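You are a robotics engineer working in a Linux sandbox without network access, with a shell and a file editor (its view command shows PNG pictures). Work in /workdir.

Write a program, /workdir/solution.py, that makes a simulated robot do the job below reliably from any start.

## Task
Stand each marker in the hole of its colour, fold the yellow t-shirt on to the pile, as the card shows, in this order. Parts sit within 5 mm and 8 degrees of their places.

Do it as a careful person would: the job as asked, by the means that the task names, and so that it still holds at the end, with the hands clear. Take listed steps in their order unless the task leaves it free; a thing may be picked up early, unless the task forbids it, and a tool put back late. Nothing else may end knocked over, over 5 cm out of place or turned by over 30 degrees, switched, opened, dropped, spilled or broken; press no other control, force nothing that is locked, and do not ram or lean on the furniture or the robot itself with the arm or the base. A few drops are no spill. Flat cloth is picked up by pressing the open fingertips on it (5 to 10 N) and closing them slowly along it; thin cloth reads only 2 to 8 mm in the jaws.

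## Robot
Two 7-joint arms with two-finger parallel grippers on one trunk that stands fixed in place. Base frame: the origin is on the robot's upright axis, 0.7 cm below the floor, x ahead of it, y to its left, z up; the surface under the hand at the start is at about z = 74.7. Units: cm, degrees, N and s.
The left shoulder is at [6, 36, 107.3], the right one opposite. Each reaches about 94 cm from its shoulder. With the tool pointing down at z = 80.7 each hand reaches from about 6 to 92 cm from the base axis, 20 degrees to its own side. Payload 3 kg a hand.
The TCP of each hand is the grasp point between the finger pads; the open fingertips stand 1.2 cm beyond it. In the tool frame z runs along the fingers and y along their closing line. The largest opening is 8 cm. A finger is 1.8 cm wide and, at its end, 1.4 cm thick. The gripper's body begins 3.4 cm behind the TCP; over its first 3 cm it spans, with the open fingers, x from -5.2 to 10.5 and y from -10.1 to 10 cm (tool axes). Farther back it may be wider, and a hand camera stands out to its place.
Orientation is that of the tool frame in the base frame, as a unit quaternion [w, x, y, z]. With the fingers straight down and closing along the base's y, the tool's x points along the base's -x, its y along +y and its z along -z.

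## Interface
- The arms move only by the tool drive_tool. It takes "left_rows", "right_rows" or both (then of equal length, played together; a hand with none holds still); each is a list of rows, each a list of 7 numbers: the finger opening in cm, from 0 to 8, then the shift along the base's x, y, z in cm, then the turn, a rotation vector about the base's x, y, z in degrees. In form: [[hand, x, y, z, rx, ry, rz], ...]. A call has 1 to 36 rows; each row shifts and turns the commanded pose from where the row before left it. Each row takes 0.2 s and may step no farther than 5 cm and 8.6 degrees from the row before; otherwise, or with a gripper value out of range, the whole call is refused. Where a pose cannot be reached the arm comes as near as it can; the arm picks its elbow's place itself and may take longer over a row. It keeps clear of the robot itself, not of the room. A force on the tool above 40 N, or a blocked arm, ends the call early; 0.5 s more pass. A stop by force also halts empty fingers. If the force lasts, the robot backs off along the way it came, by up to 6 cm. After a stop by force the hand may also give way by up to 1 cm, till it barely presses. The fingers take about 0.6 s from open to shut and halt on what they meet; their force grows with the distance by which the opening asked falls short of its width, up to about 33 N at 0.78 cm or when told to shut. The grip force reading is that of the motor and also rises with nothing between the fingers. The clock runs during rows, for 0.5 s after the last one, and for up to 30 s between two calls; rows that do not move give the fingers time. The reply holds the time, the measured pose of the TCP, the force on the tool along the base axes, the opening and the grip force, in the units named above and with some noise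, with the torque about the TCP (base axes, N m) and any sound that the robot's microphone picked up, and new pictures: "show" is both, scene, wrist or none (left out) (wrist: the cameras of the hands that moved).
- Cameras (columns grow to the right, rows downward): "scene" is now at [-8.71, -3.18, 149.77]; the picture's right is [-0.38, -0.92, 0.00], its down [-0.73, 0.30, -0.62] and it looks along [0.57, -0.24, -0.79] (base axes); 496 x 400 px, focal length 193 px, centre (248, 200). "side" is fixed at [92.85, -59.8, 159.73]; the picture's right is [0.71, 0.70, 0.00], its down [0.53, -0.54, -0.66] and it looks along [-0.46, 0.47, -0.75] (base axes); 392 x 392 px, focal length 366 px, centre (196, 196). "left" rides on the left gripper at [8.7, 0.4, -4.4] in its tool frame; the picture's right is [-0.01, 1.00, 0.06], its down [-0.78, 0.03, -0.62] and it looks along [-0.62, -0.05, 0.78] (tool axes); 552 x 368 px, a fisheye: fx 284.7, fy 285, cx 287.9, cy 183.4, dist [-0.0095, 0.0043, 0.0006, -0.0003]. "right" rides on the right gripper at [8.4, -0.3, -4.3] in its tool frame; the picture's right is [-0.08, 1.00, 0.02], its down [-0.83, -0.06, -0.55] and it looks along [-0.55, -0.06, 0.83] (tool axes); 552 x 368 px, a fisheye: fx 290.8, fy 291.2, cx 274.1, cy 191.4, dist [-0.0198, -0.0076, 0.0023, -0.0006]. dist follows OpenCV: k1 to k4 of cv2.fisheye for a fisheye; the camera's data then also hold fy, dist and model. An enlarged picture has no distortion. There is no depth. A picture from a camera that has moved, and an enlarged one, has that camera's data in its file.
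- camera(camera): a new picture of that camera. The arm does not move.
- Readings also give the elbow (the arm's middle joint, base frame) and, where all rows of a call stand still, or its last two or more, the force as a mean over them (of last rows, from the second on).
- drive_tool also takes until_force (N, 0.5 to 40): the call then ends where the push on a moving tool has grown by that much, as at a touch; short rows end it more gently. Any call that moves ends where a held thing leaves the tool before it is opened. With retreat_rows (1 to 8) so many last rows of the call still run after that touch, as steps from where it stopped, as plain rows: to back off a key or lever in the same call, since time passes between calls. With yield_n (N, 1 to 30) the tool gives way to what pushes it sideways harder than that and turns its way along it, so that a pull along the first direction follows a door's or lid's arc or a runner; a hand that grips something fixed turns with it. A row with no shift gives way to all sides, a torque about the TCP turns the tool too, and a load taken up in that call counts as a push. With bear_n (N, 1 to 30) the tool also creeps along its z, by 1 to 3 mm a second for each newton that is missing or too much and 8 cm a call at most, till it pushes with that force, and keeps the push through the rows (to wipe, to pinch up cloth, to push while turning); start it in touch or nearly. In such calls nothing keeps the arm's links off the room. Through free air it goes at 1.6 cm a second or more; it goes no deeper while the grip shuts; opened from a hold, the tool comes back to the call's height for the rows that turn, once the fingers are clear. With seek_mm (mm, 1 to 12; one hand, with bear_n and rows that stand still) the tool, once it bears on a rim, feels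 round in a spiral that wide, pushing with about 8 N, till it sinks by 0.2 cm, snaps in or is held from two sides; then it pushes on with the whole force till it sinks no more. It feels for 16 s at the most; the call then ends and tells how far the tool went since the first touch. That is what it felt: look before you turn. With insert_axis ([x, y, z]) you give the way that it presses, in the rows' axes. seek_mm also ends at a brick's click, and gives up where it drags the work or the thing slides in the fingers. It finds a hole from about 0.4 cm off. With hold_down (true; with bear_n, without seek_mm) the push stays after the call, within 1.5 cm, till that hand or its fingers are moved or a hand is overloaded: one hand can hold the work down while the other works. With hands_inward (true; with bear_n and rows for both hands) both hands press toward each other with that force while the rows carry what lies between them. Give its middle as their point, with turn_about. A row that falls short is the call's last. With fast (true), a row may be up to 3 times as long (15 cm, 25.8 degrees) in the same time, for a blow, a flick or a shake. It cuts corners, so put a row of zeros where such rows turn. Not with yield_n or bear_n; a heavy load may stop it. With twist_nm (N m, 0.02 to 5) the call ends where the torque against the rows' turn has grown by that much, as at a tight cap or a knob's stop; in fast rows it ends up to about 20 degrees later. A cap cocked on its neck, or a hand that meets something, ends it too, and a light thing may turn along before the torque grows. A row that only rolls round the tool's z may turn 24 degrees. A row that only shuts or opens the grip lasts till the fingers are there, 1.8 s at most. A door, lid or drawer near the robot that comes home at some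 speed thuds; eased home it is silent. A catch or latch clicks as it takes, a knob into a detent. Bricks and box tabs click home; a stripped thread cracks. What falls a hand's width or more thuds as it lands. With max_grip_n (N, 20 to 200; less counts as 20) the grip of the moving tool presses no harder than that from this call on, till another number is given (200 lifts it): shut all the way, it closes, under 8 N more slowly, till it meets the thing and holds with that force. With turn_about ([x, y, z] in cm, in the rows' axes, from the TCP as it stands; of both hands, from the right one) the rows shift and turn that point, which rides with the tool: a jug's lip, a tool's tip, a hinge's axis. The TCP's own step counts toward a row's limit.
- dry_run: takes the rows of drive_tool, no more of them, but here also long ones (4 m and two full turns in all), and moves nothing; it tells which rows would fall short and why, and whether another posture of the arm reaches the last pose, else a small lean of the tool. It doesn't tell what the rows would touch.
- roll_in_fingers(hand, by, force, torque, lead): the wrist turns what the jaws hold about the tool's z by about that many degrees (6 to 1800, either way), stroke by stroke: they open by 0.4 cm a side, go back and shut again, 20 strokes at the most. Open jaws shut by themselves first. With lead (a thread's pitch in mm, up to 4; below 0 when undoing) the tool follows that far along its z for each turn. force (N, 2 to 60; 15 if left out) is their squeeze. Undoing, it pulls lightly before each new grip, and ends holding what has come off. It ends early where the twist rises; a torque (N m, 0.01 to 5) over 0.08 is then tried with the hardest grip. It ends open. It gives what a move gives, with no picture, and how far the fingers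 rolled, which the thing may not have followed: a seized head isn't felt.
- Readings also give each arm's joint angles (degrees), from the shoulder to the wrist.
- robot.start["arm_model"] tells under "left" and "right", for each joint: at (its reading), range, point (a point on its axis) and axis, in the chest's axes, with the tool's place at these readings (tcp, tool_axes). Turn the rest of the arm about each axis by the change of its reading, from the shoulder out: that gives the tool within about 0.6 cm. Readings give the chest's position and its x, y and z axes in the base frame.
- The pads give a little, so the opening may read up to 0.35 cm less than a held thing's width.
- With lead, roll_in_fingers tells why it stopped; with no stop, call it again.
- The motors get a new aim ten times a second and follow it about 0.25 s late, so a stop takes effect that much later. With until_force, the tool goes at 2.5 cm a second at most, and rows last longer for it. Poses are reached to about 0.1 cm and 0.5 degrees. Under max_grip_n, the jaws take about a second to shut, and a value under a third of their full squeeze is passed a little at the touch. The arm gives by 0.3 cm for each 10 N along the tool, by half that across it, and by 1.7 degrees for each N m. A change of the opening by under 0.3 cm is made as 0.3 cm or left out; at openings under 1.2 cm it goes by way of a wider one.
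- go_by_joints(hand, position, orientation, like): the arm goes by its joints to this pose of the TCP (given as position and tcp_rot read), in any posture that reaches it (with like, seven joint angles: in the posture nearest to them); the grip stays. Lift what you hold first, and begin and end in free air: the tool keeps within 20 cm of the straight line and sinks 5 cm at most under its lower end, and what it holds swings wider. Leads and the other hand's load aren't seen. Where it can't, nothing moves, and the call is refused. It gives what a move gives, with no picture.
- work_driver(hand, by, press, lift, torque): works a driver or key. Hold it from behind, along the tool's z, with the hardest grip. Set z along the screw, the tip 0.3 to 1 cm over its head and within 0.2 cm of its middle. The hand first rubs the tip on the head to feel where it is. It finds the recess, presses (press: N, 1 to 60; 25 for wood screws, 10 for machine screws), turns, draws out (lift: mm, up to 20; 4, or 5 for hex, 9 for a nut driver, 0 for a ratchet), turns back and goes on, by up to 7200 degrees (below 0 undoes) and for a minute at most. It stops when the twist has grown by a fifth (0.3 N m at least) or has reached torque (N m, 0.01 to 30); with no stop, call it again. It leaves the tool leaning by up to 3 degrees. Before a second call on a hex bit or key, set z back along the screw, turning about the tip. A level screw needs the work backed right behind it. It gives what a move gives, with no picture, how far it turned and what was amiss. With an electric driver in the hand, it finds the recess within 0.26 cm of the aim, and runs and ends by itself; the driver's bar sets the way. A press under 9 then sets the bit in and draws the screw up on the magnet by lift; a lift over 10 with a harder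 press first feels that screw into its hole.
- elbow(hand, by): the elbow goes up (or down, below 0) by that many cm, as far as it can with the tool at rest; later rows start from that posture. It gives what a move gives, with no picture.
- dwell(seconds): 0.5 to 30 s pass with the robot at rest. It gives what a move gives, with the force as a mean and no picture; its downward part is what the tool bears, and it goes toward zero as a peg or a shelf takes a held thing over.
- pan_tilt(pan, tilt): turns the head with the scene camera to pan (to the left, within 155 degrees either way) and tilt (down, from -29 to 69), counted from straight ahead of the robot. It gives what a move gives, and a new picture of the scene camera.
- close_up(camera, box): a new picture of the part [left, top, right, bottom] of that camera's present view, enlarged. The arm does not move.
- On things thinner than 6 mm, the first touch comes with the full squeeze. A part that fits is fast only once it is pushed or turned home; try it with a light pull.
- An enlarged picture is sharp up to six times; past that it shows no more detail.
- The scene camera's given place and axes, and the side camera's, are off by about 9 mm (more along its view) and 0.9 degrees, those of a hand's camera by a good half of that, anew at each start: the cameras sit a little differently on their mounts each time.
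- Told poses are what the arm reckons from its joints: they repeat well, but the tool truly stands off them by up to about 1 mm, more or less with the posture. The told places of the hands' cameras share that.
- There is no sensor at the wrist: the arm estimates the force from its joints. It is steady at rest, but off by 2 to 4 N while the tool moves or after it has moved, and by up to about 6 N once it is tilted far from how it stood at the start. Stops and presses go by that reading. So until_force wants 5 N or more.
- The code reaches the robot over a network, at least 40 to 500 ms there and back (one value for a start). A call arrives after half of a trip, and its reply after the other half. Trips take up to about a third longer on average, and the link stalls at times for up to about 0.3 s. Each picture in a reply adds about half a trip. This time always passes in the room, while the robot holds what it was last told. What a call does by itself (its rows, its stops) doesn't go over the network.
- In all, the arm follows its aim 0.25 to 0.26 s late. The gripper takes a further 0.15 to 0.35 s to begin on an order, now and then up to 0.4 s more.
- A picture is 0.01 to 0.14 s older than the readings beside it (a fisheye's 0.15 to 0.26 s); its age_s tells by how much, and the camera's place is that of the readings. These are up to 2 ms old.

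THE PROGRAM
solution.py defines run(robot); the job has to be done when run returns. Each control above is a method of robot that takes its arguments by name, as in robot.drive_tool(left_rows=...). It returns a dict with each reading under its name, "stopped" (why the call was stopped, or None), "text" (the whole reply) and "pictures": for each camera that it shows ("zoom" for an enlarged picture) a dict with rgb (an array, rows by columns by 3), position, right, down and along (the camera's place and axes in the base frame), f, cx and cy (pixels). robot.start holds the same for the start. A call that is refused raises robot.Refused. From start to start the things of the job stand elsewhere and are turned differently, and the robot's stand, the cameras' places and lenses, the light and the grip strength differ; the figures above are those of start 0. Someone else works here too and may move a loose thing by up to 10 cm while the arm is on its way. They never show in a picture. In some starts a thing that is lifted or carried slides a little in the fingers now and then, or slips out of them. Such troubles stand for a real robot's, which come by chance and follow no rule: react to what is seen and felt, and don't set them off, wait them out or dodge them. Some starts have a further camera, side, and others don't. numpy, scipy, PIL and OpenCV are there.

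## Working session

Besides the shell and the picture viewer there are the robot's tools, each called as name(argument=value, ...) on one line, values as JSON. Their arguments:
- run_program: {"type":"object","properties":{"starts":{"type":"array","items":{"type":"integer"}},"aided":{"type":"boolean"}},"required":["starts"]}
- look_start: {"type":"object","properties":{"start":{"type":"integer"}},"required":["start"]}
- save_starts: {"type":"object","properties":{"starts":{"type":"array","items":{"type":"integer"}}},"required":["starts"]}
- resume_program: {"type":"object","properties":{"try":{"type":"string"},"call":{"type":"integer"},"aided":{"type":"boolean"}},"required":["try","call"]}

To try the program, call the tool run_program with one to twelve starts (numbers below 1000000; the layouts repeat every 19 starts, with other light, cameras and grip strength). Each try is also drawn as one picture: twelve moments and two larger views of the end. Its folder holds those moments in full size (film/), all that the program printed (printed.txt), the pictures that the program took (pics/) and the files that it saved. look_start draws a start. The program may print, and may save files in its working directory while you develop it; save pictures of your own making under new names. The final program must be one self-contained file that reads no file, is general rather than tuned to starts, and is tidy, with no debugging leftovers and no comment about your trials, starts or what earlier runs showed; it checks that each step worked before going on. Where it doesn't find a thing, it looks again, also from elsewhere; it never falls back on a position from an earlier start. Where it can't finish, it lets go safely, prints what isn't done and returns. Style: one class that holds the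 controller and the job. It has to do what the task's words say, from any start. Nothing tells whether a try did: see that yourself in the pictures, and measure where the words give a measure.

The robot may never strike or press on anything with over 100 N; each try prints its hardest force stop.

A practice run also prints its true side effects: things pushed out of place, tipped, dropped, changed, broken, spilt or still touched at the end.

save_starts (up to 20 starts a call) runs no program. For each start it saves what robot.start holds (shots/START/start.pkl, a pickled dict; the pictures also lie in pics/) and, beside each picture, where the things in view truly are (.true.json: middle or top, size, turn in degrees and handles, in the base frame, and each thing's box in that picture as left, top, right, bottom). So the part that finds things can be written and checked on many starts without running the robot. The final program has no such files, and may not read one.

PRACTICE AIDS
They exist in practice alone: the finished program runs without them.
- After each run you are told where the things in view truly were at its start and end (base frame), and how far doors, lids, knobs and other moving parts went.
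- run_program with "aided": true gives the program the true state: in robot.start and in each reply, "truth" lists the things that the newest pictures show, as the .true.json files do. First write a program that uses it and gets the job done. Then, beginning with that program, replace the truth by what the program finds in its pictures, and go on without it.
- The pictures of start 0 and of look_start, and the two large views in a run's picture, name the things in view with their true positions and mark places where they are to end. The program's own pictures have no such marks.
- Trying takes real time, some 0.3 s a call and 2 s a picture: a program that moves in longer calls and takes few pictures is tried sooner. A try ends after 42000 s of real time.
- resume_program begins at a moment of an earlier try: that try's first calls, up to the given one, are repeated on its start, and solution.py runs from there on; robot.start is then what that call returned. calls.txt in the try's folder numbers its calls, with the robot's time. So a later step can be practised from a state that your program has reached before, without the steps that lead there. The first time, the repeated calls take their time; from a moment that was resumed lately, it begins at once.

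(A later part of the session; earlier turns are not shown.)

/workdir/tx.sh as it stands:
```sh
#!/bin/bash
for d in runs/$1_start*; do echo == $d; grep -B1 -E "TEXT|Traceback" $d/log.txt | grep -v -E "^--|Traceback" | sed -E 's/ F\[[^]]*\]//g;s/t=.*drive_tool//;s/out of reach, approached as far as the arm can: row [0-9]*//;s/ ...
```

```bash
cd /workdir && cat src/p4.py
```

```text
    # ------------------------------------------- seeing the pile and the room

    def from_above(self, centre):
        """A picture that the left hand takes straight down on a spot."""
        self.travel({"left": reaching("left", self.viewpoint(at(centre, self.table + 4), 36, 0, 27))}, rest=3)
        return self.hand_picture("left")

    def pile_in(self, cam, centre):
        """The pile's middle, the way its collar points and its size, or None."""
        grid = level_plane(centre, self.table + PILE_HEIGHT - 1, (26, 26), 0.12)
        r, g, b = log_colours(sample(cam, grid))
        blue = np.minimum(b - r, 2 * (g - r))
        parts = blobs(morph(blue > max(0.2, np.percentile(blue, 97) / 2), cv2.MORPH_OPEN, 3), 10000)
        if not parts:
            return None
        top = hull_of(parts[0])
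        middle, size, angle = cv2.minAreaRect(outline_of(grid, top).astype(np.float32))
        face = hull_of(blobs(top & (r > np.median(r[top]) + 0.4))[0])
        eyes = morph(face, cv2.MORPH_ERODE, 5) & (r < np.median(r[face]) - 0.7)
        if not eyes.any() or not 15 < min(size) < max(size) < 27:
            return None
        collar = bearing(grid[eyes].mean(0) - grid[face].mean(0))
        angle = near(near(angle + 90 * (size[1] > size[0]), collar, 180), 0)
        return SimpleNamespace(middle=np.array(middle), angle=angle, length=max(size), width=min(size))

    def look_at_pile(self):
        for _ in range(3):
            self.pile = self.pile_in(self.from_above(self.pile_spot), self.pile_spot)
            if self.pile is None:
                self.park()
                self.pile_spot = self.find_boards()[0]
                continue
            centred = norm(self.pile.middle - self.pile_spot) < 5
            self.pile_spot = self.pile.middle
            if centred:
                return self.map_room()
        raise RuntimeError("the pile is not to be seen")

    def map_room(self):
        """Maps how high things stand on the table, and the room between them."""
        grid = self.map_grid[..., :2]
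        along, across = np.moveaxis(np.abs((grid - self.pile.middle) @ axes(self.pile.angle).T), -1, 0)
        pile = (along < self.pile.length / 2) & (across < self.pile.width / 2)
        under_pile = (along < self.pile.length / 2 + 4.5) & (across < self.pile.width / 2 + 1.5)
        row = np.min([norm(grid - point[:2]) for point in np.linspace(*self.row(), 9)], 0)
        card = np.clip(3 * (signed_distance(self.tall, 0.4) + 1), 0, 27)
        self.heights = np.max([0.6 * (self.board | under_pile), (PILE_HEIGHT - 0.3) * pile,
                               5.2 * (row < 4.2), 14.5 * (row < 2.4), card], 0)
        self.room = signed_distance(self.on_top & (self.heights < 1), 0.4)
        self.flat = signed_distance(self.on_top & (self.heights == 0), 0.4)
        between = (grid[..., 1] < self.pile_spot[1]) & (grid[..., 1] > self.board_spot[1])
        self.middle = grid.reshape(-1, 2)[np.where(between, self.flat - 0.6 * np.abs(grid[..., 0] - 52), 0).argmax()]

    def best_place(self, cloth, pairs, ways):
        """The cost, origin and way of the frame in which a piece of cloth lies best.

        The points of the cloth have to lie clear of everything, and the pairs of
        points (left, right) have to be in easy reach of the two hands.
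        """
        best = (np.inf, None, None)
        for way in ways:
            origins = self.middle - cloth.mean(0) @ axes(way) + box_points((-14, 14), (-14, 14), 1.0)
            points = origins[:, None] + cloth @ axes(way)
            cost = (excess(2.5, grid_values(self.map_grid, self.room, points)) ** 2).sum(1) / 3
            cost += excess(2, grid_values(self.map_grid, self.flat, points)).sum(1) / 4
            cost += abs(way - np.mean(ways)) / 10 + norm(points.mean(1) - self.middle) / 10
            for pair in np.array(pairs) @ axes(way):
                facing = bearing(pair[0] - pair[1]) - 90
                for hand, own, other in zip(HANDS, pair, pair[::-1]):
                    points = at(origins + own, self.table + TIP + 0.7)
                    stretch = stretch_of(hand, points)
                    shape = points[:, None] + 1.1 * HAND_SHAPE @ tool_axes([facing - 90 * SIDE[hand], 0, 0]).T
                    sunk = self.table + grid_values(self.map_grid, self.heights, shape) - shape[..., 2]
                    cost += (excess(stretch, 66) ** 2 + excess(27, stretch) ** 2) / 8 + excess(sunk.max(1), -0.5) / 2
                    cost += crowding(hand, origins + own, origins + other) ** 2 / 4
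            if cost.min() < best[0]:
                best = (cost.min(), origins[cost.argmin()], way)
        return best

    # ---------------------------------------------------- seeing the shirt

    def shirt_in(self, cam, grid, tones):
        """What a picture shows of the shirt on a grid, given how yellow table and cloth are."""
        res = norm(grid[0, 1] - grid[0, 0])
        yellow, red = yellowness(sample(cam, grid))
        stand = np.min([norm(to_height(cam, grid, h[2] - 2) - h + 2 * UP) for h in self.holes.values()], 0)
        mask = (yellow > np.mean(tones)) & (red < 0.6 * yellow) & (stand > 5)
        parts = blobs(morph(morph(mask, cv2.MORPH_OPEN, 2), cv2.MORPH_CLOSE, 2), 60 / res ** 2)
        if not parts:
            return None
        white = morph(yellow < min(tones[0] - 0.08, 0.45 * tones[1]), cv2.MORPH_OPEN, 1)
        mask = ndimage.binary_fill_holes(parts[0])
        for patch in blobs(white & ~mask, 4 / res ** 2):
            if (patch & hull_of(mask)).sum() > 0.8 * patch.sum():
                mask = ndimage.binary_fill_holes(mask | morph(patch, cv2.MORPH_DILATE, 2))
        picture = morph(mask & (yellow < 0.5 * tones[1]), cv2.MORPH_OPEN, 2)
        return SimpleNamespace(grid=grid, mask=mask, outline=outline_of(grid, mask), middle=grid[mask].mean(0)[:2],
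                               area=mask.sum() * res ** 2, picture=picture, face_up=picture.sum() * res ** 2 > 15)

    def tones_in(self, cam, grid):
        """How yellow the table and the shirt look in a picture."""
        image = sample(cam, grid)
        yellow, shown = yellowness(image)[0], morph(image.max(-1) > 25, cv2.MORPH_ERODE, 3)
        wood = np.percentile(yellow[shown & (grid_values(self.map_grid, self.flat, grid) > 2)
                                    & (grid_values(self.map_grid, self.bare, grid) > 0.5)], 35)
        cloth = np.sort(yellow[shown])[-int(80 / norm(grid[0, 1] - grid[0, 0]) ** 2)]
        return wood, max(np.median(yellow[shown & (yellow >= (wood + cloth) / 2)]), wood + 0.2)

    def look_at_shirt(self, height=0.5):
        """The shirt on the table, with its edges taken to lie at that height."""
        for half in (34, 60):
            grid = level_plane(self.middle, self.table + height, (38, half + 4), 0.2)
            frame = self.middle + np.array([[-32, 0], [-20, half], [-20, -half], [30, half], [30, -half]])
            cam = self.head_picture(at(frame, self.table))
            self.tones = self.tones or self.tones_in(cam, grid)
            seen = self.shirt_in(cam, grid, self.tones)
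            if seen and (half == 60 or np.abs(seen.outline - self.middle)[:, 1].max() < half):
                return seen
        raise RuntimeError("the yellow t-shirt is not to be seen")

    def faces_robot(self):
        """Whether the shirt that hangs from both hands shows its picture."""
        left, right = (self.aim[h][:3] for h in HANDS)
        grid = plane((left + right) / 2 - 26 * UP, UP, unit(left - right), (17, 20), 0.2)
        seen = self.shirt_in(self.head_picture(grid[::20, ::20]), grid, self.tones)
        if seen is None:
            raise RuntimeError("the t-shirt does not hang from the hands")
        return seen.face_up

    # --------------------------------------------------- handling the cloth

    def cleared(self, goal):
        """The goal, raised till the hand touches nothing."""
        points = goal[:3] + HAND_SHAPE @ tool_axes(goal[3:6]).T
        sunk = self.table + 0.3 + grid_values(self.map_grid, self.heights, points) - points[:, 2]
        return goal + pose(max(sunk.max(), 0) * UP)

    def grasp_pose(self, hand, point, yaws, opening, tilts=(0, -10, 10, -20, 20)):
        """How hard it is for a hand to pinch at a point, and its easiest pose there."""
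        options = []
        for rank, yaw in enumerate(yaws):
            easy = easy_yaw(hand, point)
            for tilt in tilts:
                goal = self.cleared(pose(at(point, self.table + TIP), near(yaw, easy), tilt, 0, opening))
                stretch = stretch_of(hand, goal[:3], tool_axes(goal[3:6])[:, 2])
                cost = (rank + abs(tilt) / 8 + excess(abs(goal[3] - easy), 100) / 15 + excess(30, stretch)
                        + 2 * excess(stretch, 69) + 20 * excess(goal[2] - self.table, TIP + 1.3))
                options.append((cost, goal))
        return min(options, key=lambda option: option[0])

    def both_hands(self, points, facing, height, lead=0.0, grip=0.0):
        """Poses of both hands side by side, cameras outward, leaning apart if they are close.

        The fingers close along the facing direction and point that way by lead.
        """
        tilt = -1.4 * excess(23, norm(points["left"] - points["right"]))
        return {h: self.cleared(reaching(h, pose(at(points[h], self.table + height), facing - 90 * SIDE[h],
                                                 tilt, lead * SIDE[h], grip))) for h in HANDS}

    def holds(self, hands):
        return all(0.08 < self.gap(h) < 2.5 for h in hands)

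    def pinch(self, grasps, press=7):
        """Presses the open fingers on the cloth and shuts them; lets go unless all hold."""
        there = self.travel(grasps) or all(norm((g - self.aim[h])[:2]) < 1 and self.aim[h][2] - g[2] < 2.5
                                           for h, g in grasps.items())
        if there:
            ways = {h: [self.aim[h]] * 4 + [self.changed(h, grip=grip) for grip in (*np.linspace(g[6], 1.3, 5)[1:], 0)]
                    for h, g in grasps.items()}
            if not self.move(ways, bear_n=press):
                self.move({h: self.changed(h, grip=0) for h in grasps})
            if self.holds(grasps):
                return True
        self.let_go(grasps)
        return False

    def carry(self, way, step=3.5):
        """Takes the cloth through a list of poses of one hand or both."""
        arrived = self.move({h: [goals[h] for goals in way] for h in way[0]}, step=step)
        if not self.holds(way[0]):
            raise RuntimeError("the t-shirt slipped out of the fingers")
        if not arrived and max(norm((g - self.aim[h])[:3]) for h, g in way[-1].items()) > 3:
            raise RuntimeError("the hands could not carry the t-shirt all the way")

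    def let_go(self, hands, sweep=(0, 0)):
        """Opens the fingers, strokes the pinched cloth flat by a sweep and leaves."""
        self.move({h: [self.changed(h, grip=3.5), self.cleared(reaching(h, self.changed(h, at(sweep, 0.1), grip=3.5))),
                       reaching(h, self.changed(h, at(sweep, 9), grip=3.5)),
                       reaching(h, self.changed(h, at(sweep, 0), z=max(self.aim[h][2] + 9, self.table + 20), grip=3.5))]
                   for h in hands}, step=(4, 1.5, 3, 4.8))
        self.park(*hands)

    def put_down(self):
        """Sets down whatever the hands still hold, on the free part of the table."""
        hands = [h for h in HANDS if self.aim[h][6] == 0 and self.holds([h])]
        for hand in HANDS:
            if hand not in hands:
                self.park(hand)
        if hands:
            shift = at(self.middle - np.mean([self.aim[h][:2] for h in hands], 0), 0)
            high = max(self.aim[h][2] for h in hands)
            if high > self.table + 15:
                self.move({h: [reaching(h, self.changed(h, f * shift, z=z))
                               for f, z in ((0, self.table + 50), (1, self.table + 50), (1, self.table + 10))]
                           for h in hands})
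            self.let_go(hands)

    # ------------------------------------------------------------ spreading

    def tip_grasp(self, hand, seen, tip, opening):
        """A pinch across an end of the cloth that sticks out."""
        cloth = seen.grid[seen.mask][:, :2]
        outward = bearing(tip - cloth[norm(cloth - tip) < 9].mean(0))
        point = seated(seen.grid, seen.mask, tip - 1.5 * heading(outward), outward + 90, opening)
        return self.grasp_pose(hand, point, (outward + 180, outward), opening)

    def hang_up(self, height, widest):
        """Lifts what both hands hold, turns it across the robot's view and draws it taut."""
        left, right = (self.aim[h][:2] for h in HANDS)
        middle, width, facing = (left + right) / 2, norm(left - right), near(bearing(left - right) - 90, 0)
        start = self.both_hands(abreast(middle, facing, width), facing, 2)
        way = []
        for part in np.linspace(0.1, 1, 10):
            risen, turned = min(1.0, 1.5 * part), excess(part, 0.2) / 0.8
            turn = facing * (1 - turned)
            goals = self.both_hands(abreast(middle + turned * (self.middle - middle), turn, width), turn, height * risen)
            way.append({h: g + (1 - risen) * (self.aim[h] - start[h]) for h, g in goals.items()})
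        self.carry(way, step=4.8)
        if widest > width + 0.5:
            self.move(self.both_hands(abreast(self.middle, 0, widest), 0, height), step=0.5, until_force=6)

    def lay_out(self, end, trail, length, facing):
        """Lowers the hanging cloth so that this length of it trails from the hands in the direction trail."""
        left, right = (self.aim[h][:3] for h in HANDS)
        middle, width, high = (left + right)[:2] / 2, norm(left - right) - 0.6, left[2] - self.table
        first = end + (length + 3) * heading(trail)
        way = [self.both_hands(abreast(middle + part * (first - middle), part * facing, width), part * facing, high)
               for part in np.linspace(0.2, 1, 5)]
        for along, height in ((length + 2, length + 2.5), *np.linspace((length - 5, length - 3), (4, 7), 7), (0, 3)):
            way.append(self.both_hands(abreast(end + along * heading(trail), facing, width), facing, height))
        self.carry(way, step=3.7)
        self.let_go(HANDS)

    def spread_ends(self):
        """Draws the two held ends apart and lays the cloth between them on the table."""
        cloth = np.vstack([np.linspace((along, -half), (along, half), 6) for along, half in ((0, 25), (15, 21), (30, 16))])
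        _, end, trail = self.best_place(cloth, [[(0, 21), (0, -21)], [(28, 15), (28, -15)]], range(-25, 26, 5))
        self.hang_up(38, 54)
        self.lay_out(end, trail, 31, trail)

    def spread_by_far_ends(self, seen):
        """Hangs the shirt from an end; its lowest point is then a sleeve or a corner of the hem."""
        tips = seen.outline[cv2.convexHull(seen.outline.astype(np.float32), returnPoints=False)[:, 0]]
        behind = excess(unit(tips - seen.middle) @ unit(seen.middle - self.head["position"][:2]), 0.2)
        if self.dropped_at is None:
            score = norm(tips - seen.middle) - 12 * behind * (seen.area < 650)
        else:
            score = norm(tips - self.dropped_at)
        score += self.chance.normal(0, 0.3 + self.misses, len(tips))
        options = [(*self.tip_grasp(hand, seen, tips[i], 3.6 + min(self.misses, 3)), score[i], hand)
                   for i in np.argsort(-score)[:8] for hand in HANDS]
        _, grasp, _, hand = min(options, key=lambda option: option[0] - option[2])
        self.dropped_at = None
        if not self.pinch({hand: grasp}):
            return False
        other, yaw, across = HANDS[hand == "left"], -90 * SIDE[hand], heading(105 * SIDE[hand])

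        def held(along, height):
            return {hand: self.cleared(reaching(hand, pose(at(self.middle - [3, 0] + along * across, self.table + height), yaw)))}

        self.carry([{hand: reaching(hand, pose(at(seen.middle, self.table + 25), grasp[3]))},
                    held(-8, 56), held(-13, 54), held(-12, 48), held(19, 20)], step=4.5)
        for opening in (3.6, 5):
            seen = self.look_at_shirt()
            tip = seen.outline[(seen.outline @ across).argmin()]
            if (self.aim[hand][:2] - tip) @ across < 25:
                break
            grasp = self.tip_grasp(other, seen, tip, opening)[1]
            if self.pinch({other: grasp}):
                self.spread_ends()
                return True
        self.carry([held(8, 45), held(-4, 30), held(12, 5)], step=4.5)
        self.dropped_at = self.aim[hand][:2].copy()
        self.let_go([hand])
        return True

    def spread_by_sleeves(self, seen, cuffs):
        cuffs = sorted(cuffs, key=lambda cuff: -cuff[1])
        grasps = {h: self.tip_grasp(h, seen, cuff, 3.4 + min(self.misses, 2))[1] for h, cuff in zip(HANDS, cuffs)}
        if not self.pinch(grasps):
            return False
        self.spread_ends()
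        return True

    def corner_grasps(self, seen, corners, opening, margin):
        """Pinches of both hands at the two corners of an edge; the fingers close across it."""
        facing = near(bearing(corners["left"] - corners["right"]) - 90, 0)
        opening, margin = opening + 0.5 * min(self.misses, 3), margin + 0.2 * min(self.misses, 3)
        left, right = (seated(seen.grid, seen.mask, corners[h], facing, opening, margin) for h in HANDS)
        width = max(norm(left - right), 12.5)
        points = abreast((left + right) / 2, bearing(left - right) - 90, width)
        grasps = {}
        for hand in HANDS:
            tilts = [-1.4 * (23 - width)] if width < 23 else [-18] if SIDE[hand] * facing > 60 else [0, -10, 12, -20, 24]
            grasps[hand] = self.grasp_pose(hand, points[hand], [facing - 90 * SIDE[hand]], opening, tilts)[1]
            grasps[hand][3] = facing - 90 * SIDE[hand]
        return grasps

    def folding_place(self):
        """Where to lay the hem, and which way it points: aslant, so that both hands reach a side or an end."""
        cloth = np.vstack([SHIRT, (SHIRT + np.roll(SHIRT, 1, 0)) / 2, box_points((-14, 14), (-8, 8), 9)])
        cloth = np.clip(cloth, -21, 21) * [-1, 1] - [19.2, 0]
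        ends = [[(along, half), (along, -half)] for along, half in ((0, 13.5), (0, 6.8), (-21, 8), (-40, 6.8))]
        sides = np.array([[(-0.5, 13 * side), (-30, 18 * side)] for side in (1, -1)])
        return min((self.best_place(cloth, [*ends, *sides[:, ::turn]], turn * np.arange(30, 61, 5)) for turn in (1, -1)),
                   key=lambda place: place[0])[1:]

    def spread_by_hem(self, seen, corners):
        """Lays the shirt face down with its collar toward the robot.

        If it hangs the wrong way round for that, it is laid sideways, so that the hands can change corners.
        """
        if not self.pinch(self.corner_grasps(seen, corners, 2.6, 0.2)):
            return False
        self.hang_up(46, 28.5)
        if self.faces_robot():
            side = 1 if self.middle[1] > 0 else -1
            hem = np.array([(0, 13.5), (0, -13.5)])
            _, end, trail = self.best_place(box_points((-2, 34), (-15, 15), 8), [hem, -hem], side * np.arange(80, 101, 5))
            self.lay_out(end, trail, 24, trail)
            seen = self.look_at_shirt()
            if not self.pinch(self.corner_grasps(seen, end_corners(seen.outline, trail + 180), 2.8, 0.3)):
                return False
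            self.hang_up(46, 28.5)
        end, facing = self.folding_place()
        self.lay_out(end, facing + 180, 40, facing)
        return True

    def spread_shirt(self):
        """Unfolds the shirt step by step till it lies ready for folding; returns it and the box of its body."""
        done = []
        for _ in range(16):
            seen = self.look_at_shirt()
            lay, share = fit_lay(seen.outline, folded=False)
            flat = share > 0.86
            if flat:
                body = box_around(seen.outline, near(lay[2] + 180, 0), (0.52, 0.92))
                smooth = turned_in(seen, body) < 0.1 * len(done)
                if smooth and not seen.face_up and 22 < abs(body.angle) < 70 and done[-1:] == ["hem"]:
                    return seen, body
                hem, cuffs = ([corner_of(seen.outline, lay, c, side) for side in (-1, 1)] for c in (HEM, CUFF_TOP))
                if not smooth and done[-1:] == ["hem"] and not self.misses:
                    hem = None
            else:
                lay, share = fit_lay(seen.outline, folded=True)
                hem, cuffs = (corners_in_sight(seen.outline, lay, corner) for corner in (HEM, CUFF_TOP))
            if hem and share > 0.84 and done[-4:] != ["hem"] * 4:
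                step, held = "hem", self.spread_by_hem(seen, dict(zip(HANDS, sorted(hem, key=lambda c: -c[1]))))
            elif cuffs and share > 0.8 and abs(unit(cuffs[0] - cuffs[1])[1]) > 0.4 and done[-2:] != ["sleeves"] * 2:
                step, held = "sleeves", self.spread_by_sleeves(seen, cuffs)
            else:
                step, held = "ends", self.spread_by_far_ends(seen)
            done.append(step)
            self.misses = 0 if held else self.misses + 1
        raise RuntimeError("the t-shirt could not be spread out")
```

```bash
cd /workdir && cat src/p5.py; cat src/dbg.py; cat dev/rehearse.py
```

```text
    # -------------------------------------------------------------- folding

    def fold_edge(self, hand, outward):
        """How far the folded cloth reaches out beside the fingers that hold it, or None."""
        cam = self.hand_picture(hand)
        outward = at(outward, 0)
        strip = plane(at(self.aim[hand], self.table + 1.1) + 8.5 * outward, -outward, np.cross(outward, UP), (6.5, 1.0), 0.1)
        profile = ndimage.gaussian_filter1d(yellowness(sample(cam, strip))[0].mean(1), 2)
        rise = profile[8:] - profile[:-8]
        steps = np.flatnonzero(rise > max(0.12, 0.8 * rise.max()))
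        return 15.0 - 0.1 * (steps[0] + 5) if len(steps) else None

    def fold_side(self, seen, body, side):
        """Carries a corner of the hem and the sleeve over the back; the hem end is made a little narrower."""
        frame = axes(body.angle) * [[1], [side]]
        hands = HANDS if body.angle > 0 else HANDS[::-1]
        for self.misses in range(4):
            scores = [seen.outline @ (way @ frame) for way in ([1, 1], [-0.8, 1])]
            corners = {h: seen.outline[score > score.max() - 0.3].mean(0) for h, score in zip(hands, scores)}
            grasps = self.corner_grasps(seen, corners, 2.7, 0.2)
            if self.pinch(grasps):
                break
            seen = self.look_at_shirt()
        else:
            raise RuntimeError("a side of the t-shirt could not be pinched")
        start = {h: (g[:2] - body.middle) @ frame.T for h, g in grasps.items()}
        line = {h: self.pile.width / 2 - 0.4 - 0.025 * start[h][0] for h in hands}
        end = {h: 2 * line[h] - start[h][1] + 2.0 for h in hands}
        low = dict(zip(hands, (2.5, 3.2 if side > 0 else 4.0)))

        def held(part, rise):
            goals = {}
            for hand in hands:
                along, out = start[hand]
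                height = max(TIP + 0.8 * rise * (out - line[hand] - 1), TIP + (low[hand] - TIP) * min(1, 4 * part))
                point = at(body.middle + [along, out + part * (end[hand] - out)] @ frame, self.table + height)
                goals[hand] = self.cleared(reaching(hand, pose(point, *grasps[hand][3:6])))
            return goals

        self.carry([held(*stage) for stage in ((0.08, 0.3), (0.28, 0.8), (0.5, 1), (0.72, 0.8), (1, 0))], step=3)
        for _ in range(2):
            reach = {h: self.fold_edge(h, frame[1]) for h in hands}
            spare = {h: 0 if reach[h] is None else np.clip(end[h] + reach[h] - line[h], 0, 1.8) for h in hands}
            if max(spare.values()) < 0.3:
                break
            end.update({h: end[h] - 1.6 * spare[h] for h in hands})
            self.carry([held(1, 0)], step=1.5)
        self.let_go(HANDS, -1.5 * frame[1])
        return self.look_at_shirt(0.8)

    def fold_hem_up(self, seen, facing):
        """Lays the strip's hem on its collar with both hands."""
        for self.misses in range(3):
            strip = box_around(seen.outline, facing)
            if strip.width > self.pile.width + 7 or strip.length < 36:
                raise RuntimeError("the sides of the t-shirt are not folded in")
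            grasps = self.corner_grasps(seen, end_corners(seen.outline, strip.angle), 3.6, 0.4)
            if self.pinch(grasps):
                break
            seen = self.look_at_shirt(0.8)
        else:
            raise RuntimeError("the hem could not be pinched")
        frame = axes(strip.angle)
        start = {h: (g[:2] - strip.middle) @ frame.T for h, g in grasps.items()}
        half = (start["left"][1] - start["right"][1]) / 2
        fold = self.pile.length - 2.0 - strip.length / 2
        end = {h: np.array([2 * fold - start[h][0] + 1.0, SIDE[h] * half]) for h in HANDS}
        self.carry([self.both_hands({h: strip.middle + (start[h] + part * (end[h] - start[h])) @ frame for h in HANDS},
                                    strip.angle, height) for part, height in ((0.03, 3), (0.35, 13.5), (0.65, 13.5), (1, 4))], step=4)
        self.let_go(HANDS, -3 * frame[0])
        return strip.angle

    # ---------------------------------------------------------- on the pile

    def laying(self, middle, width):
        """The hands' way, as (points, height, lead), that turns the hanging packet over on to a pile at middle."""
        end = 3.0 - self.pile.length / 2
        return [(abreast(middle + (end + along) * heading(self.pile.angle), self.pile.angle, width), PILE_HEIGHT + height, lead)
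                for along, height, lead in ((21, 26, 10), (21, 22.5, 10), (16.5, 18.5, 12), (5, 8, 18), (0, 3.0, 18))]

    def handy_pile_place(self, packet):
        """The nearest place for the pile at which both hands reach over it."""
        shifts = box_points((-16, 8), (-30, 0), 1.0)
        shifts = np.vstack([[0, 0], shifts[norm(shifts) > 3]])
        cost = 3.0 * (norm(shifts) > 0) + norm(shifts) / 8
        points, height, _ = self.laying(self.pile.middle, 16)[0]
        point = at(points["right"], self.table + height)
        fingers = at(np.sin(np.radians(32)) * unit((point - shoulder("right"))[:2]), -np.cos(np.radians(32)))
        cost += excess(stretch_of("right", point + at(shifts, 0), fingers), 68)
        board = self.pile.middle + shifts[:, None] + box_points((-15.5, 13.5), (-11, 11), 4) @ axes(self.pile.angle)
        along, across = np.moveaxis(np.abs((board - packet.middle) @ axes(packet.angle).T), -1, 0)
        apart = np.maximum(along - packet.length / 2, across - packet.width / 2).min(1)
        free = grid_values(self.map_grid, signed_distance(self.on_top & ~self.tall, 0.4), board).min(1)
        cost += (norm(shifts) > 0) * (3 * excess(3, apart) + 3 * excess(1, free))
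        return self.pile.middle + shifts[cost.argmin()]

    def slide_pile(self, middle, angle):
        """Draws the pile along by the tab of its board."""
        def on_tab(centre, way):
            point = centre - (self.pile.length / 2 + 3.0) * heading(way)
            return pose(at(point, self.table + TIP + 0.5), way, -16, grip=8)

        start, end = on_tab(self.pile.middle, self.pile.angle), on_tab(middle, angle)
        if self.travel({"left": start + pose(UP)}):
            self.move({"left": start - pose(0.8 * UP)}, step=0.3, until_force=8)
            self.move({"left": self.aim["left"]}, rest=4, bear_n=14)
            end[2] = self.aim["left"][2]
            self.move({"left": end}, step=1.0, rest=1, bear_n=14)
            self.move({"left": self.changed("left", at(-2 * heading(angle), 6))}, step=1.5)
        self.pile_spot = middle

    def take_packet(self, facing):
        """Pinches the two corners of the packet's fold and lifts it till it hangs."""
        for misses in range(3):
            seen = self.look_at_shirt(1.5)
            packet = box_around(seen.outline, facing)
            if packet.length > self.pile.length + 7 or packet.width > self.pile.width + 7:
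                raise RuntimeError("the t-shirt is not folded in half")
            frame = axes(packet.angle)
            points = {h: c + [-1.0 - 0.5 * misses, -1.3 * SIDE[h]] @ frame
                      for h, c in end_corners(seen.outline, packet.angle).items()}
            if self.pinch(self.both_hands(points, packet.angle, TIP + 0.6, -10, 4.4)):
                self.carry([self.both_hands({h: p - back * frame[0] for h, p in points.items()}, packet.angle, height, lead)
                            for back, height, lead in ((0.5, 4, -10), (6, 16, 0), (6, PILE_HEIGHT + 27, 0))], step=3)
                return norm(points["left"] - points["right"]) + 0.5
        raise RuntimeError("the folded t-shirt could not be pinched")

    def lay_on_pile(self, width):
        self.carry([self.both_hands(points, self.pile.angle, height, lead)
                    for points, height, lead in self.laying(self.pile.middle, width)], step=2.5)
        self.let_go(HANDS, -2.5 * heading(self.pile.angle))

    def fold_shirt(self):
        self.look_at_pile()
        home = self.pile
        self.park()
        seen, body = self.spread_shirt()
        for side in (1, -1):
            seen = self.fold_side(seen, body, side)
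        facing = self.fold_hem_up(seen, body.angle)
        packet = box_around(self.look_at_shirt(1.5).outline, facing)
        self.look_at_pile()
        home, place = self.pile, self.handy_pile_place(packet)
        moved = norm(place - home.middle) > 1
        if moved:
            self.slide_pile(place, home.angle)
            self.look_at_pile()
        self.park()
        self.lay_on_pile(self.take_packet(facing))
        if moved:
            self.slide_pile(home.middle, home.angle)
        self.park()


import time, pickle, json, sys
np.set_printoptions(precision=2, suppress=True, linewidth=200)
LOG = open("log.txt", "w")
def log(*a):
    print(*a, file=LOG, flush=True)


class Spy:
    def __init__(self, robot):
        self._r = robot; self.start = robot.start; self.Refused = robot.Refused
        self.n = 0; self.t0 = time.time(); self.truth = robot.start.get("truth", []); self.t = 0

    def __getattr__(self, name):
        f = getattr(self._r, name)
        def call(**kw):
            r = f(**kw); self.n += 1
            if r.get("pictures") and "truth" in r:
                self.truth = r["truth"]
            who = []; fr = sys._getframe(1)
            while fr and len(who) < 3:
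                if fr.f_code.co_name not in ("move", "<listcomp>", "<dictcomp>"): who.append(fr.f_code.co_name)
                fr = fr.f_back
            self.t = r.get("t", self.t)
            hs = [h for h in HANDS if h + "_rows" in kw or kw.get("hand") == h]
            log(f"#{self.n} t={self.t} real={time.time()-self.t0:.0f} {name} {'<'.join(who)}",
                *[f"{h[0]}{r[h+'_position']} F{r[h+'_force']} gap{r[h+'_finger_gap']} q{np.round(r[h+'_joint angles']).astype(int).tolist()}" for h in hs],
                ("STOP " + r["stopped"][:150]) if r.get("stopped") else "")
            tx = r.get("text", "")
            if "short" in tx or "near" in tx or "limit" in tx: log("   TEXT", " | ".join(l for l in tx.split("\n") if not l.startswith(("left_", "right_", "chest", "head", "t:")))[:500])
            return r
        return call

    def thing(self, name="yellow t-shirt"):
        return next((t for t in self.truth if t["name"] == name), None)


def save(name, im):
    cv2.imwrite(name + ".png", im[..., ::-1] if im.ndim == 3 else im.astype(np.uint8) * (255 if im.dtype == bool else 1))


def dump(job, tag=""):
    d = {k: v for k, v in job.__dict__.items() if k not in ("robot", "now", "views", "im", "imgrid", "last") and not callable(v)}
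    pickle.dump(d, open(f"state_{job.robot.n}{tag}.pkl", "wb"))


def restore(robot, blob):
    import zlib, base64
    spy = Spy(robot)
    if "left_position" not in spy.start:
        spy.start = {**spy.start, **spy.dwell(seconds=0.5)}
    j = Dbg(spy)
    j.__dict__.update(pickle.loads(zlib.decompress(base64.b85decode(blob))))
    for h in HANDS: j.aim[h] = j.measured(h)
    return j


_fit = fit_lay
def fit_lay(outline, folded):
    r = _fit(outline, folded); log("fit", folded, r[0], round(r[1], 3)); return r


_box = box_around
def box_around(*a):
    r = _box(*a); log("box", r.middle, np.array([r.angle, r.length, r.width])); return r


class Dbg(Job):
    def look_at_shirt(self, height=0.5):
        s = Job.look_at_shirt(self, height); t = self.robot.thing(); tag = sys._getframe(1).f_code.co_name
        log("seen", tag, round(s.area), s.face_up, t)
        im = sample(self.last, s.grid)
        for i, c in enumerate(t.get('own_corners', []) + [t['neck']] if t and 'neck' in t else []):
            cv2.circle(im, tuple(grid_pixels(s.grid, np.array(c)).round().astype(int).tolist()), 2, [(255,0,0),(255,0,0),(0,0,255),(0,0,255),(0,255,0)][i], -1)
        for p in grid_pixels(s.grid, s.outline[::5]).round().astype(int): im[p[1], p[0]] = 255
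        self.im, self.imgrid, self.imname = im, s.grid, f'v{self.robot.n:03d}_{tag}'
        save(self.imname, im); dump(self)
        return s

    def head_picture(self, points):
        self.last = Job.head_picture(self, points); return self.last

    def faces_robot(self):
        r = Job.faces_robot(self); log("faces_robot", r); save(f'v{self.robot.n:03d}_hang', cv2.resize(self.last['rgb'], (380, 306))); return r

    def pinch(self, grasps, **k):
        r = Job.pinch(self, grasps, **k); log("pinch", r, grasps, [self.gap(h) for h in grasps])
        for g in grasps.values():
            a, b = grid_pixels(self.imgrid, g[:2] + np.outer([-.5, .5], g[6] * heading(g[3] + 90))).round().astype(int).tolist()
            cv2.line(self.im, a, b, (0, 255, 255) if r else (255, 0, 255), 2)
        save(self.imname, self.im)
        return r

    def fold_edge(self, hand, outward):
        r = Job.fold_edge(self, hand, outward); o = at(outward, 0); log("edge", hand, r)
        g = plane(at(self.aim[hand], self.table + 1.1) + 5 * o, o, np.cross(UP, o), (12, 12), 0.08); im = sample(self.last, g)
        if r: cv2.circle(im, grid_pixels(g, self.aim[hand][:2] + r * outward).round().astype(int).tolist(), 3, (255, 0, 0), -1)
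        save(f'v{self.robot.n:03d}_edge_{hand}', im); return r

    def hand_picture(self, hand):
        self.last = Job.hand_picture(self, hand); return self.last

    def look_at_pile(self):
        Job.look_at_pile(self); log("pile", self.pile, "middle", self.middle)

    def top(self, tag="top"):
        cam = self.from_above(self.pile_spot); g = level_plane(self.pile_spot, self.table + 6, (19, 19), .1, self.pile.angle)
        im = sample(cam, g); log(tag, self.robot.thing())
        c = self.pile_spot + np.array([[1, 1], [1, -1], [-1, -1], [-1, 1]]) * [self.pile.length / 2, self.pile.width / 2] @ axes(self.pile.angle)
        cv2.polylines(im, [grid_pixels(g, c).round().astype(np.int32)], True, (255, 0, 0), 1)
        save(f'v{self.robot.n:03d}_{tag}', im); self.park()


def guarded(j, f):
    import traceback
    try: f()
    except Exception as e:
        log(traceback.format_exc()); print("EXC", repr(e))
class Air(Dbg):
    lift = 8
    def seen_of(j,polys):
        g=level_plane(j.middle,j.table,(38,38),.2); m=np.zeros(g.shape[:2],np.uint8)
        for p in polys: cv2.fillPoly(m,[grid_pixels(g,p).round().astype(np.int32)],1)
        m=m>0; j.s=SimpleNamespace(grid=g,mask=m,outline=outline_of(g,m),middle=g[m].mean(0)[:2],area=m.sum()*.04,face_up=False); return j.s
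    def look_at_shirt(j,*a): return j.s
    def holds(j,h): return True
    def faces_robot(j): return True
    def fold_edge(j,*a): return None
    def pinch(j,g):
        j.travel(g); log('pinch',g); j.move({h:j.changed(h,grip=0) for h in g}); return True
    def lay_out(j,end,trail,length,facing):
        log('lay',end,trail); j.seen_of(flaps(np.array([*(end+19.2*heading(trail)),trail,1,0,99.]))); j.facing=facing
        guarded(j,lambda:Job.lay_out(j,end,trail,length,facing)); j.park()
    def move(j,ways,*a,**k):
        if hasattr(j,'s'):
            ways={h:np.atleast_2d(np.array(w)) for h,w in ways.items()}
            for w in ways.values(): w[:,2]=np.maximum(w[:,2],j.table+9.5)
        return Job.move(j,ways,*a,**k)
def run(robot):
    j=Air(Spy(robot)); j.survey(); j.find_holes(); j.look_at_pile(); j.park()
    R=np.array([[1,1],[1,-1],[-1,-1],[-1,1.]])
    s=j.seen_of([j.middle+R*15]); guarded(j,lambda:j.spread_by_hem(s,end_corners(s.outline,0))); j.park()
    b=box_around(j.s.outline,j.facing,(.52,.92))
    for side in (1,-1): guarded(j,lambda:j.fold_side(j.s,b,side)); j.park()
    guarded(j,lambda:j.fold_hem_up(j.seen_of([b.middle+R*[21,8.5]@axes(b.angle)]),b.angle)); j.park()
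    s=j.seen_of([b.middle+(R*[11,9]-[12,0])@axes(b.angle)])
    pl=j.handy_pile_place(box_around(s.outline,b.angle)); log('shift',pl-j.pile.middle); j.pile.middle=pl
    guarded(j,lambda:j.lay_on_pile(j.take_packet(b.angle))); j.park()
```

```bash
cd /workdir && ./tx.sh 023 6 260; for s in 1 2 5 12 16; do echo == $s; grep -E "^(pile|lay|shift|pinch)" runs/023_start$s/log.txt | cut -c1-260; done
```

```text
== runs/023_start0
== runs/023_start1
#51  carry<fold_side<<lambda> l[64.37, -5.58, 83.18] gap0.0 q[7, 68, 56, 73, -74, 84, -46] r[45.1, -26.87, 83.1] gap0.0 q[9, 12, 9, 143, -27, 46, -24] 
   TEXT right hand  (row 9: the arm would meet the other arm; short by 2.9 cm and 0.0 degrees)
== runs/023_start12
#52  travel<pinch<fold_side l[73.92, -7.16, 91.66] gap2.71 q[28, 72, 16, 27, -15, 83, -85] r[59.42, -34.22, 88.55] gap2.71 q[-7, 22, 15, 117, -26, 62, -30] 
   TEXT left hand  (row 1: the arm is stretched; short by 4.5 cm and 3.0 degrees)
#53  travel<pinch<fold_side l[73.97, -7.25, 91.27] gap2.71 q[28, 72, 16, 27, -15, 82, -85] r[59.47, -34.3, 87.53] gap2.71 q[-7, 23, 14, 117, -26, 61, -30] 
   TEXT left hand  (row 1: the arm is stretched; short by 4.2 cm and 3.0 degrees)
#54  travel<pinch<fold_side l[73.97, -7.23, 91.03] gap2.71 q[28, 72, 14, 28, -13, 81, -86] r[59.49, -34.31, 86.74] gap2.71 q[-7, 24, 14, 117, -27, 60, -29] 
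   TEXT left hand  (row 1: the arm is stretched; short by 4.2 cm and 3.0 degrees)
== runs/023_start16
#63  carry<lay_on_pile<<lambda> l[46.31, 64.34, 86.01] gap0.0 q[-11, 16, -27, 135, 46, 41, -190] r[41.35, 48.98, 86.88] gap0.0 q[79, 88, -40, 31, -4, 14, 46] 
   TEXT right hand  (row 27: the arm is stretched; short by 2.0 cm and 1.0 degrees)
#64  carry<lay_on_pile<<lambda> l[45.42, 64.88, 85.26] gap0.0 q[-12, 16, -27, 136, 46, 41, -192] r[40.53, 49.25, 86.36] gap0.0 q[78, 91, -41, 26, -3, 17, 46] 
   TEXT right hand  (row 1: the arm is stretched; short by 1.0 cm and 0.0 degrees)
== runs/023_start2
#61  travel<park<let_go r[35.1, -11.69, 98.71] gap7.99 q[-88, 8, 134, 136, 163, -33, -156] 
   TEXT right hand  (row 1: joint 5, 6 at its end (1 is at the shoulder); short by 3.6 cm and 3.0 degrees)
#62  travel<park<let_go r[34.96, -12.09, 98.92] gap7.99 q[-94, 9, 141, 137, 164, -33, -156] 
   TEXT right hand  (row 1: joint 5, 6 at its end (1 is at the shoulder); short by 3.5 cm and 3.0 degrees)
#63  travel<park<let_go r[34.97, -12.49, 98.99] gap7.99 q[-95, 9, 141, 138, 163, -33, -155] 
   TEXT right hand  (row 1: joint 5, 6 at its end (1 is at the shoulder); short by 3.4 cm and 3.0 degrees)
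== runs/023_start5
#63  carry<lay_on_pile<<lambda> l[52.95, 56.83, 104.17] gap0.0 q[43, -16, -68, 131, -4, 50, -102] r[53.4, 42.19, 104.14] gap0.0 q[59, 70, 7, 26, -31, 46, -24] 
   TEXT right hand  (row 1: the arm is stretched; short by 1.8 cm and 4.0 degrees)
#64  carry<lay_on_pile<<lambda> l[53.1, 57.41, 104.18] gap0.0 q[43, -15, -69, 131, -3, 50, -102] r[53.5, 42.24, 104.06] gap0.0 q[60, 70, 4, 27, -27, 45, -24] 
   TEXT right hand  (row 1: the arm is stretched; short by 1.8 cm and 4.0 degrees)
#65  carry<lay_on_pile<<lambda> l[53.09, 57.96, 104.16] gap0.0 q[43, -15, -69, 131, -3, 50, -102] r[53.54, 42.2, 104.05] gap0.0 q[60, 70, 2, 27, -25, 45, -25] 
   TEXT right hand  (row 1: the arm is stretched; short by 1.8 cm and 4.0 degrees)
== 1
pile namespace(middle=array([46.62, 17.98]), angle=29.744951248168945, length=22.028575897216797, width=18.381942749023438) middle [ 52.6  -17.76]
pinch {'left': array([ 65.46,  -3.91,  75.21, -90.  ,   0.  ,   0.  ,   2.6 ]), 'right': array([ 65.46, -31.6 ,  75.21,  90.  ,   0.  ,   0.  ,   2.6 ])}
lay [51.15 -1.28] -90
pinch {'left': array([ 37.15,  -1.7 ,  75.43,   0.  , -18.  ,   0.  ,   2.8 ]), 'right': array([ 65.25,  -1.7 ,  75.21, 180.  ,   0.  ,   0.  ,   2.8 ])}
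lay [58.97 -1.83] 230
pinch {'left': array([  49.39,    6.68,   75.81, -144.08,    0.  ,    0.  ,    2.7 ]), 'right': array([ 25.2 , -10.46,  75.37,  35.92,  12.  ,   0.  ,   2.7 ])}
pinch {'left': array([  69.23,   -9.76,   75.68, -115.74,   24.  ,    0.  ,    2.7 ]), 'right': array([ 56.29, -36.65,  82.25,  64.26,  24.  ,   0.  ,   2.7 ])}
pinch {'left': array([ 53.01,   1.88,  77.26, -39.19, -12.47,   0.  ,   3.6 ]), 'right': array([ 63.84,  -7.14,  75.38, 140.81, -12.47,   0.  ,   3.6 ])}
shift [0. 0.]
pinch {'left': array([ 39.45, -13.06,  75.6 , -40.  , -10.78, -10.  ,   4.4 ]), 'right': array([ 51.26, -22.79,  75.6 , 140.  , -10.78,  10.  ,   4.4 ])}
== 2
pile namespace(middle=array([49.61, 36.89]), angle=-1.6365585327148153, length=21.995594024658203, width=18.349084854125977) middle [51.8   3.86]
pinch {'left': array([ 64.66,  17.7 ,  75.06, -90.  ,   0.  ,   0.  ,   2.6 ]), 'right': array([64.66, -9.99, 75.06, 90.  ,  0.  ,  0.  ,  2.6 ])}
lay [51.85 -9.67] 85
pinch {'left': array([  65.84,  -10.41,   75.06, -184.94,    0.  ,    0.  ,    2.8 ]), 'right': array([ 37.95,  -8.01,  75.28,  -4.94, -18.  ,   0.  ,   2.8 ])}
lay [62.27 11.82] 210
pinch {'left': array([  56.2 ,   23.09,   75.06, -164.39,    0.  ,    0.  ,    2.7 ]), 'right': array([ 27.45,  15.16,  75.28,  15.61, -18.  ,   0.  ,   2.7 ])}
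pinch {'left': array([  69.03,    1.04,   75.06, -135.21,    0.  ,    0.  ,    2.7 ]), 'right': array([ 47.88, -20.16,  84.04,  44.79, -20.  ,   0.  ,   2.7 ])}
pinch {'left': array([ 57.82,  17.29,  77.15, -60.09, -12.7 ,   0.  ,   3.6 ]), 'right': array([ 64.84,   5.26,  75.23, 119.91, -12.7 ,   0.  ,   3.6 ])}
shift [0. 0.]
pinch {'left': array([ 40.28,   7.93,  75.44, -60.  , -10.76, -10.  ,   4.4 ]), 'right': array([ 47.78,  -5.42,  75.44, 120.  , -10.76,  10.  ,   4.4 ])}
== 5
pile namespace(middle=array([48.55, 54.4 ]), angle=33.690067291259766, length=21.999414443969727, width=18.40495491027832) middle [52.2  14.49]
pinch {'left': array([ 65.06,  28.34,  74.85, -90.  ,   0.  ,   0.  ,   2.6 ]), 'right': array([65.06,  0.64, 74.85, 90.  ,  0.  ,  0.  ,  2.6 ])}
lay [51.72 -1.03] 90
pinch {'left': array([  65.85,   -0.77,   74.85, -180.  ,    0.  ,    0.  ,    2.8 ]), 'right': array([ 37.75,  -0.77,  75.07,   0.  , -18.  ,   0.  ,   2.8 ])}
lay [57.    0.25] 125
pinch {'left': array([ 57.39,  35.18,  74.85, -69.6 ,   0.  ,   0.  ,   2.7 ]), 'right': array([ 67.64,   7.29,  74.85, 110.4 ,   0.  ,   0.  ,   2.7 ])}
pinch {'left': array([ 24.2 ,  11.71,  75.11, -40.69,  24.  ,   0.  ,   2.7 ]), 'right': array([ 46.59,  -7.34,  75.01, 139.31,   0.  ,   0.  ,   2.7 ])}
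pinch {'left': array([  62.04,    5.07,   75.02, -146.12,  -12.81,    0.  ,    3.6 ]), 'right': array([ 50.6 ,  -2.75,  75.02,  33.88, -12.81,   0.  ,   3.6 ])}
shift [0. 0.]
pinch {'left': array([  51.06,   21.86,   75.23, -145.  ,  -10.68,  -10.  ,    4.4 ]), 'right': array([ 38.39,  13.15,  75.23,  35.  , -10.68,  10.  ,   4.4 ])}
== 12
pile namespace(middle=array([58.26, 21.03]), angle=12.094775199890137, length=21.757497787475586, width=18.304460525512695) middle [ 52.2  -13.69]
pinch {'left': array([ 65.06,   0.15,  75.34, -90.  ,   0.  ,   0.  ,   2.6 ]), 'right': array([ 65.06, -27.54,  75.6 ,  90.  ,  24.  ,   0.  ,   2.6 ])}
lay [51.72  1.82] -90
pinch {'left': array([ 37.75,   1.57,  75.56,   0.  , -18.  ,   0.  ,   2.8 ]), 'right': array([ 65.85,   1.57,  75.34, 180.  ,   0.  ,   0.  ,   2.8 ])}
lay [68.13 -0.56] 220
pinch {'left': array([  60.2 ,    9.54,   75.94, -154.58,    0.  ,    0.  ,    2.7 ]), 'right': array([ 33.31,  -3.2 ,  75.56,  25.42, -18.  ,   0.  ,   2.7 ])}
pinch {'left': array([  76.63,  -10.1 ,   75.34, -125.92,    0.  ,    0.  ,    2.7 ]), 'right': array([ 59.49, -34.29,  84.19,  54.08,  24.  ,   0.  ,   2.7 ])}
pinch {'left': array([ 62.62,   4.14,  77.35, -50.28, -12.29,   0.  ,   3.6 ]), 'right': array([ 71.84,  -6.68,  75.5 , 129.72, -12.29,   0.  ,   3.6 ])}
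shift [0. 0.]
pinch {'left': array([ 47.17,  -8.23,  75.73, -50.  , -10.96, -10.  ,   4.4 ]), 'right': array([ 56.7 , -20.04,  75.73, 130.  , -10.96,  10.  ,   4.4 ])}
== 16
pile namespace(middle=array([57.71, 59.1 ]), angle=-25.602210998535156, length=21.999801635742188, width=18.15130615234375) middle [53.   20.86]
pinch {'left': array([ 65.86,  34.7 ,  75.73, -90.  ,   0.  ,   0.  ,   2.6 ]), 'right': array([65.86,  7.01, 75.73, 90.  ,  0.  ,  0.  ,  2.6 ])}
lay [52.95  5.4 ] 95
pinch {'left': array([  66.85,    6.99,   75.73, -175.06,    0.  ,    0.  ,    2.8 ]), 'right': array([ 38.96,   4.59,  75.95,   4.94, -18.  ,   0.  ,   2.8 ])}
lay [61.93 -2.17] 120
pinch {'left': array([ 65.3 ,  32.6 ,  75.73, -74.74,   0.  ,   0.  ,   2.7 ]), 'right': array([ 73.23,   3.85,  75.87, 105.26, -10.  ,   0.  ,   2.7 ])}
pinch {'left': array([ 29.99,  12.18,  75.89, -45.21,  12.  ,   0.  ,   2.7 ]), 'right': array([ 51.18,  -8.97,  76.33, 134.79,   0.  ,   0.  ,   2.7 ])}
pinch {'left': array([  67.43,    2.03,   75.9 , -151.01,  -12.6 ,    0.  ,    3.6 ]), 'right': array([ 55.2 ,  -4.78,  84.99,  28.99, -12.6 ,   0.  ,   3.6 ])}
shift [-10.24  -3.87]
pinch {'left': array([  58.08,   19.79,   76.11, -150.5 ,  -10.76,  -10.  ,    4.4 ]), 'right': array([ 44.74,  12.27,  76.11,  29.5 , -10.76,  10.  ,   4.4 ])}
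```

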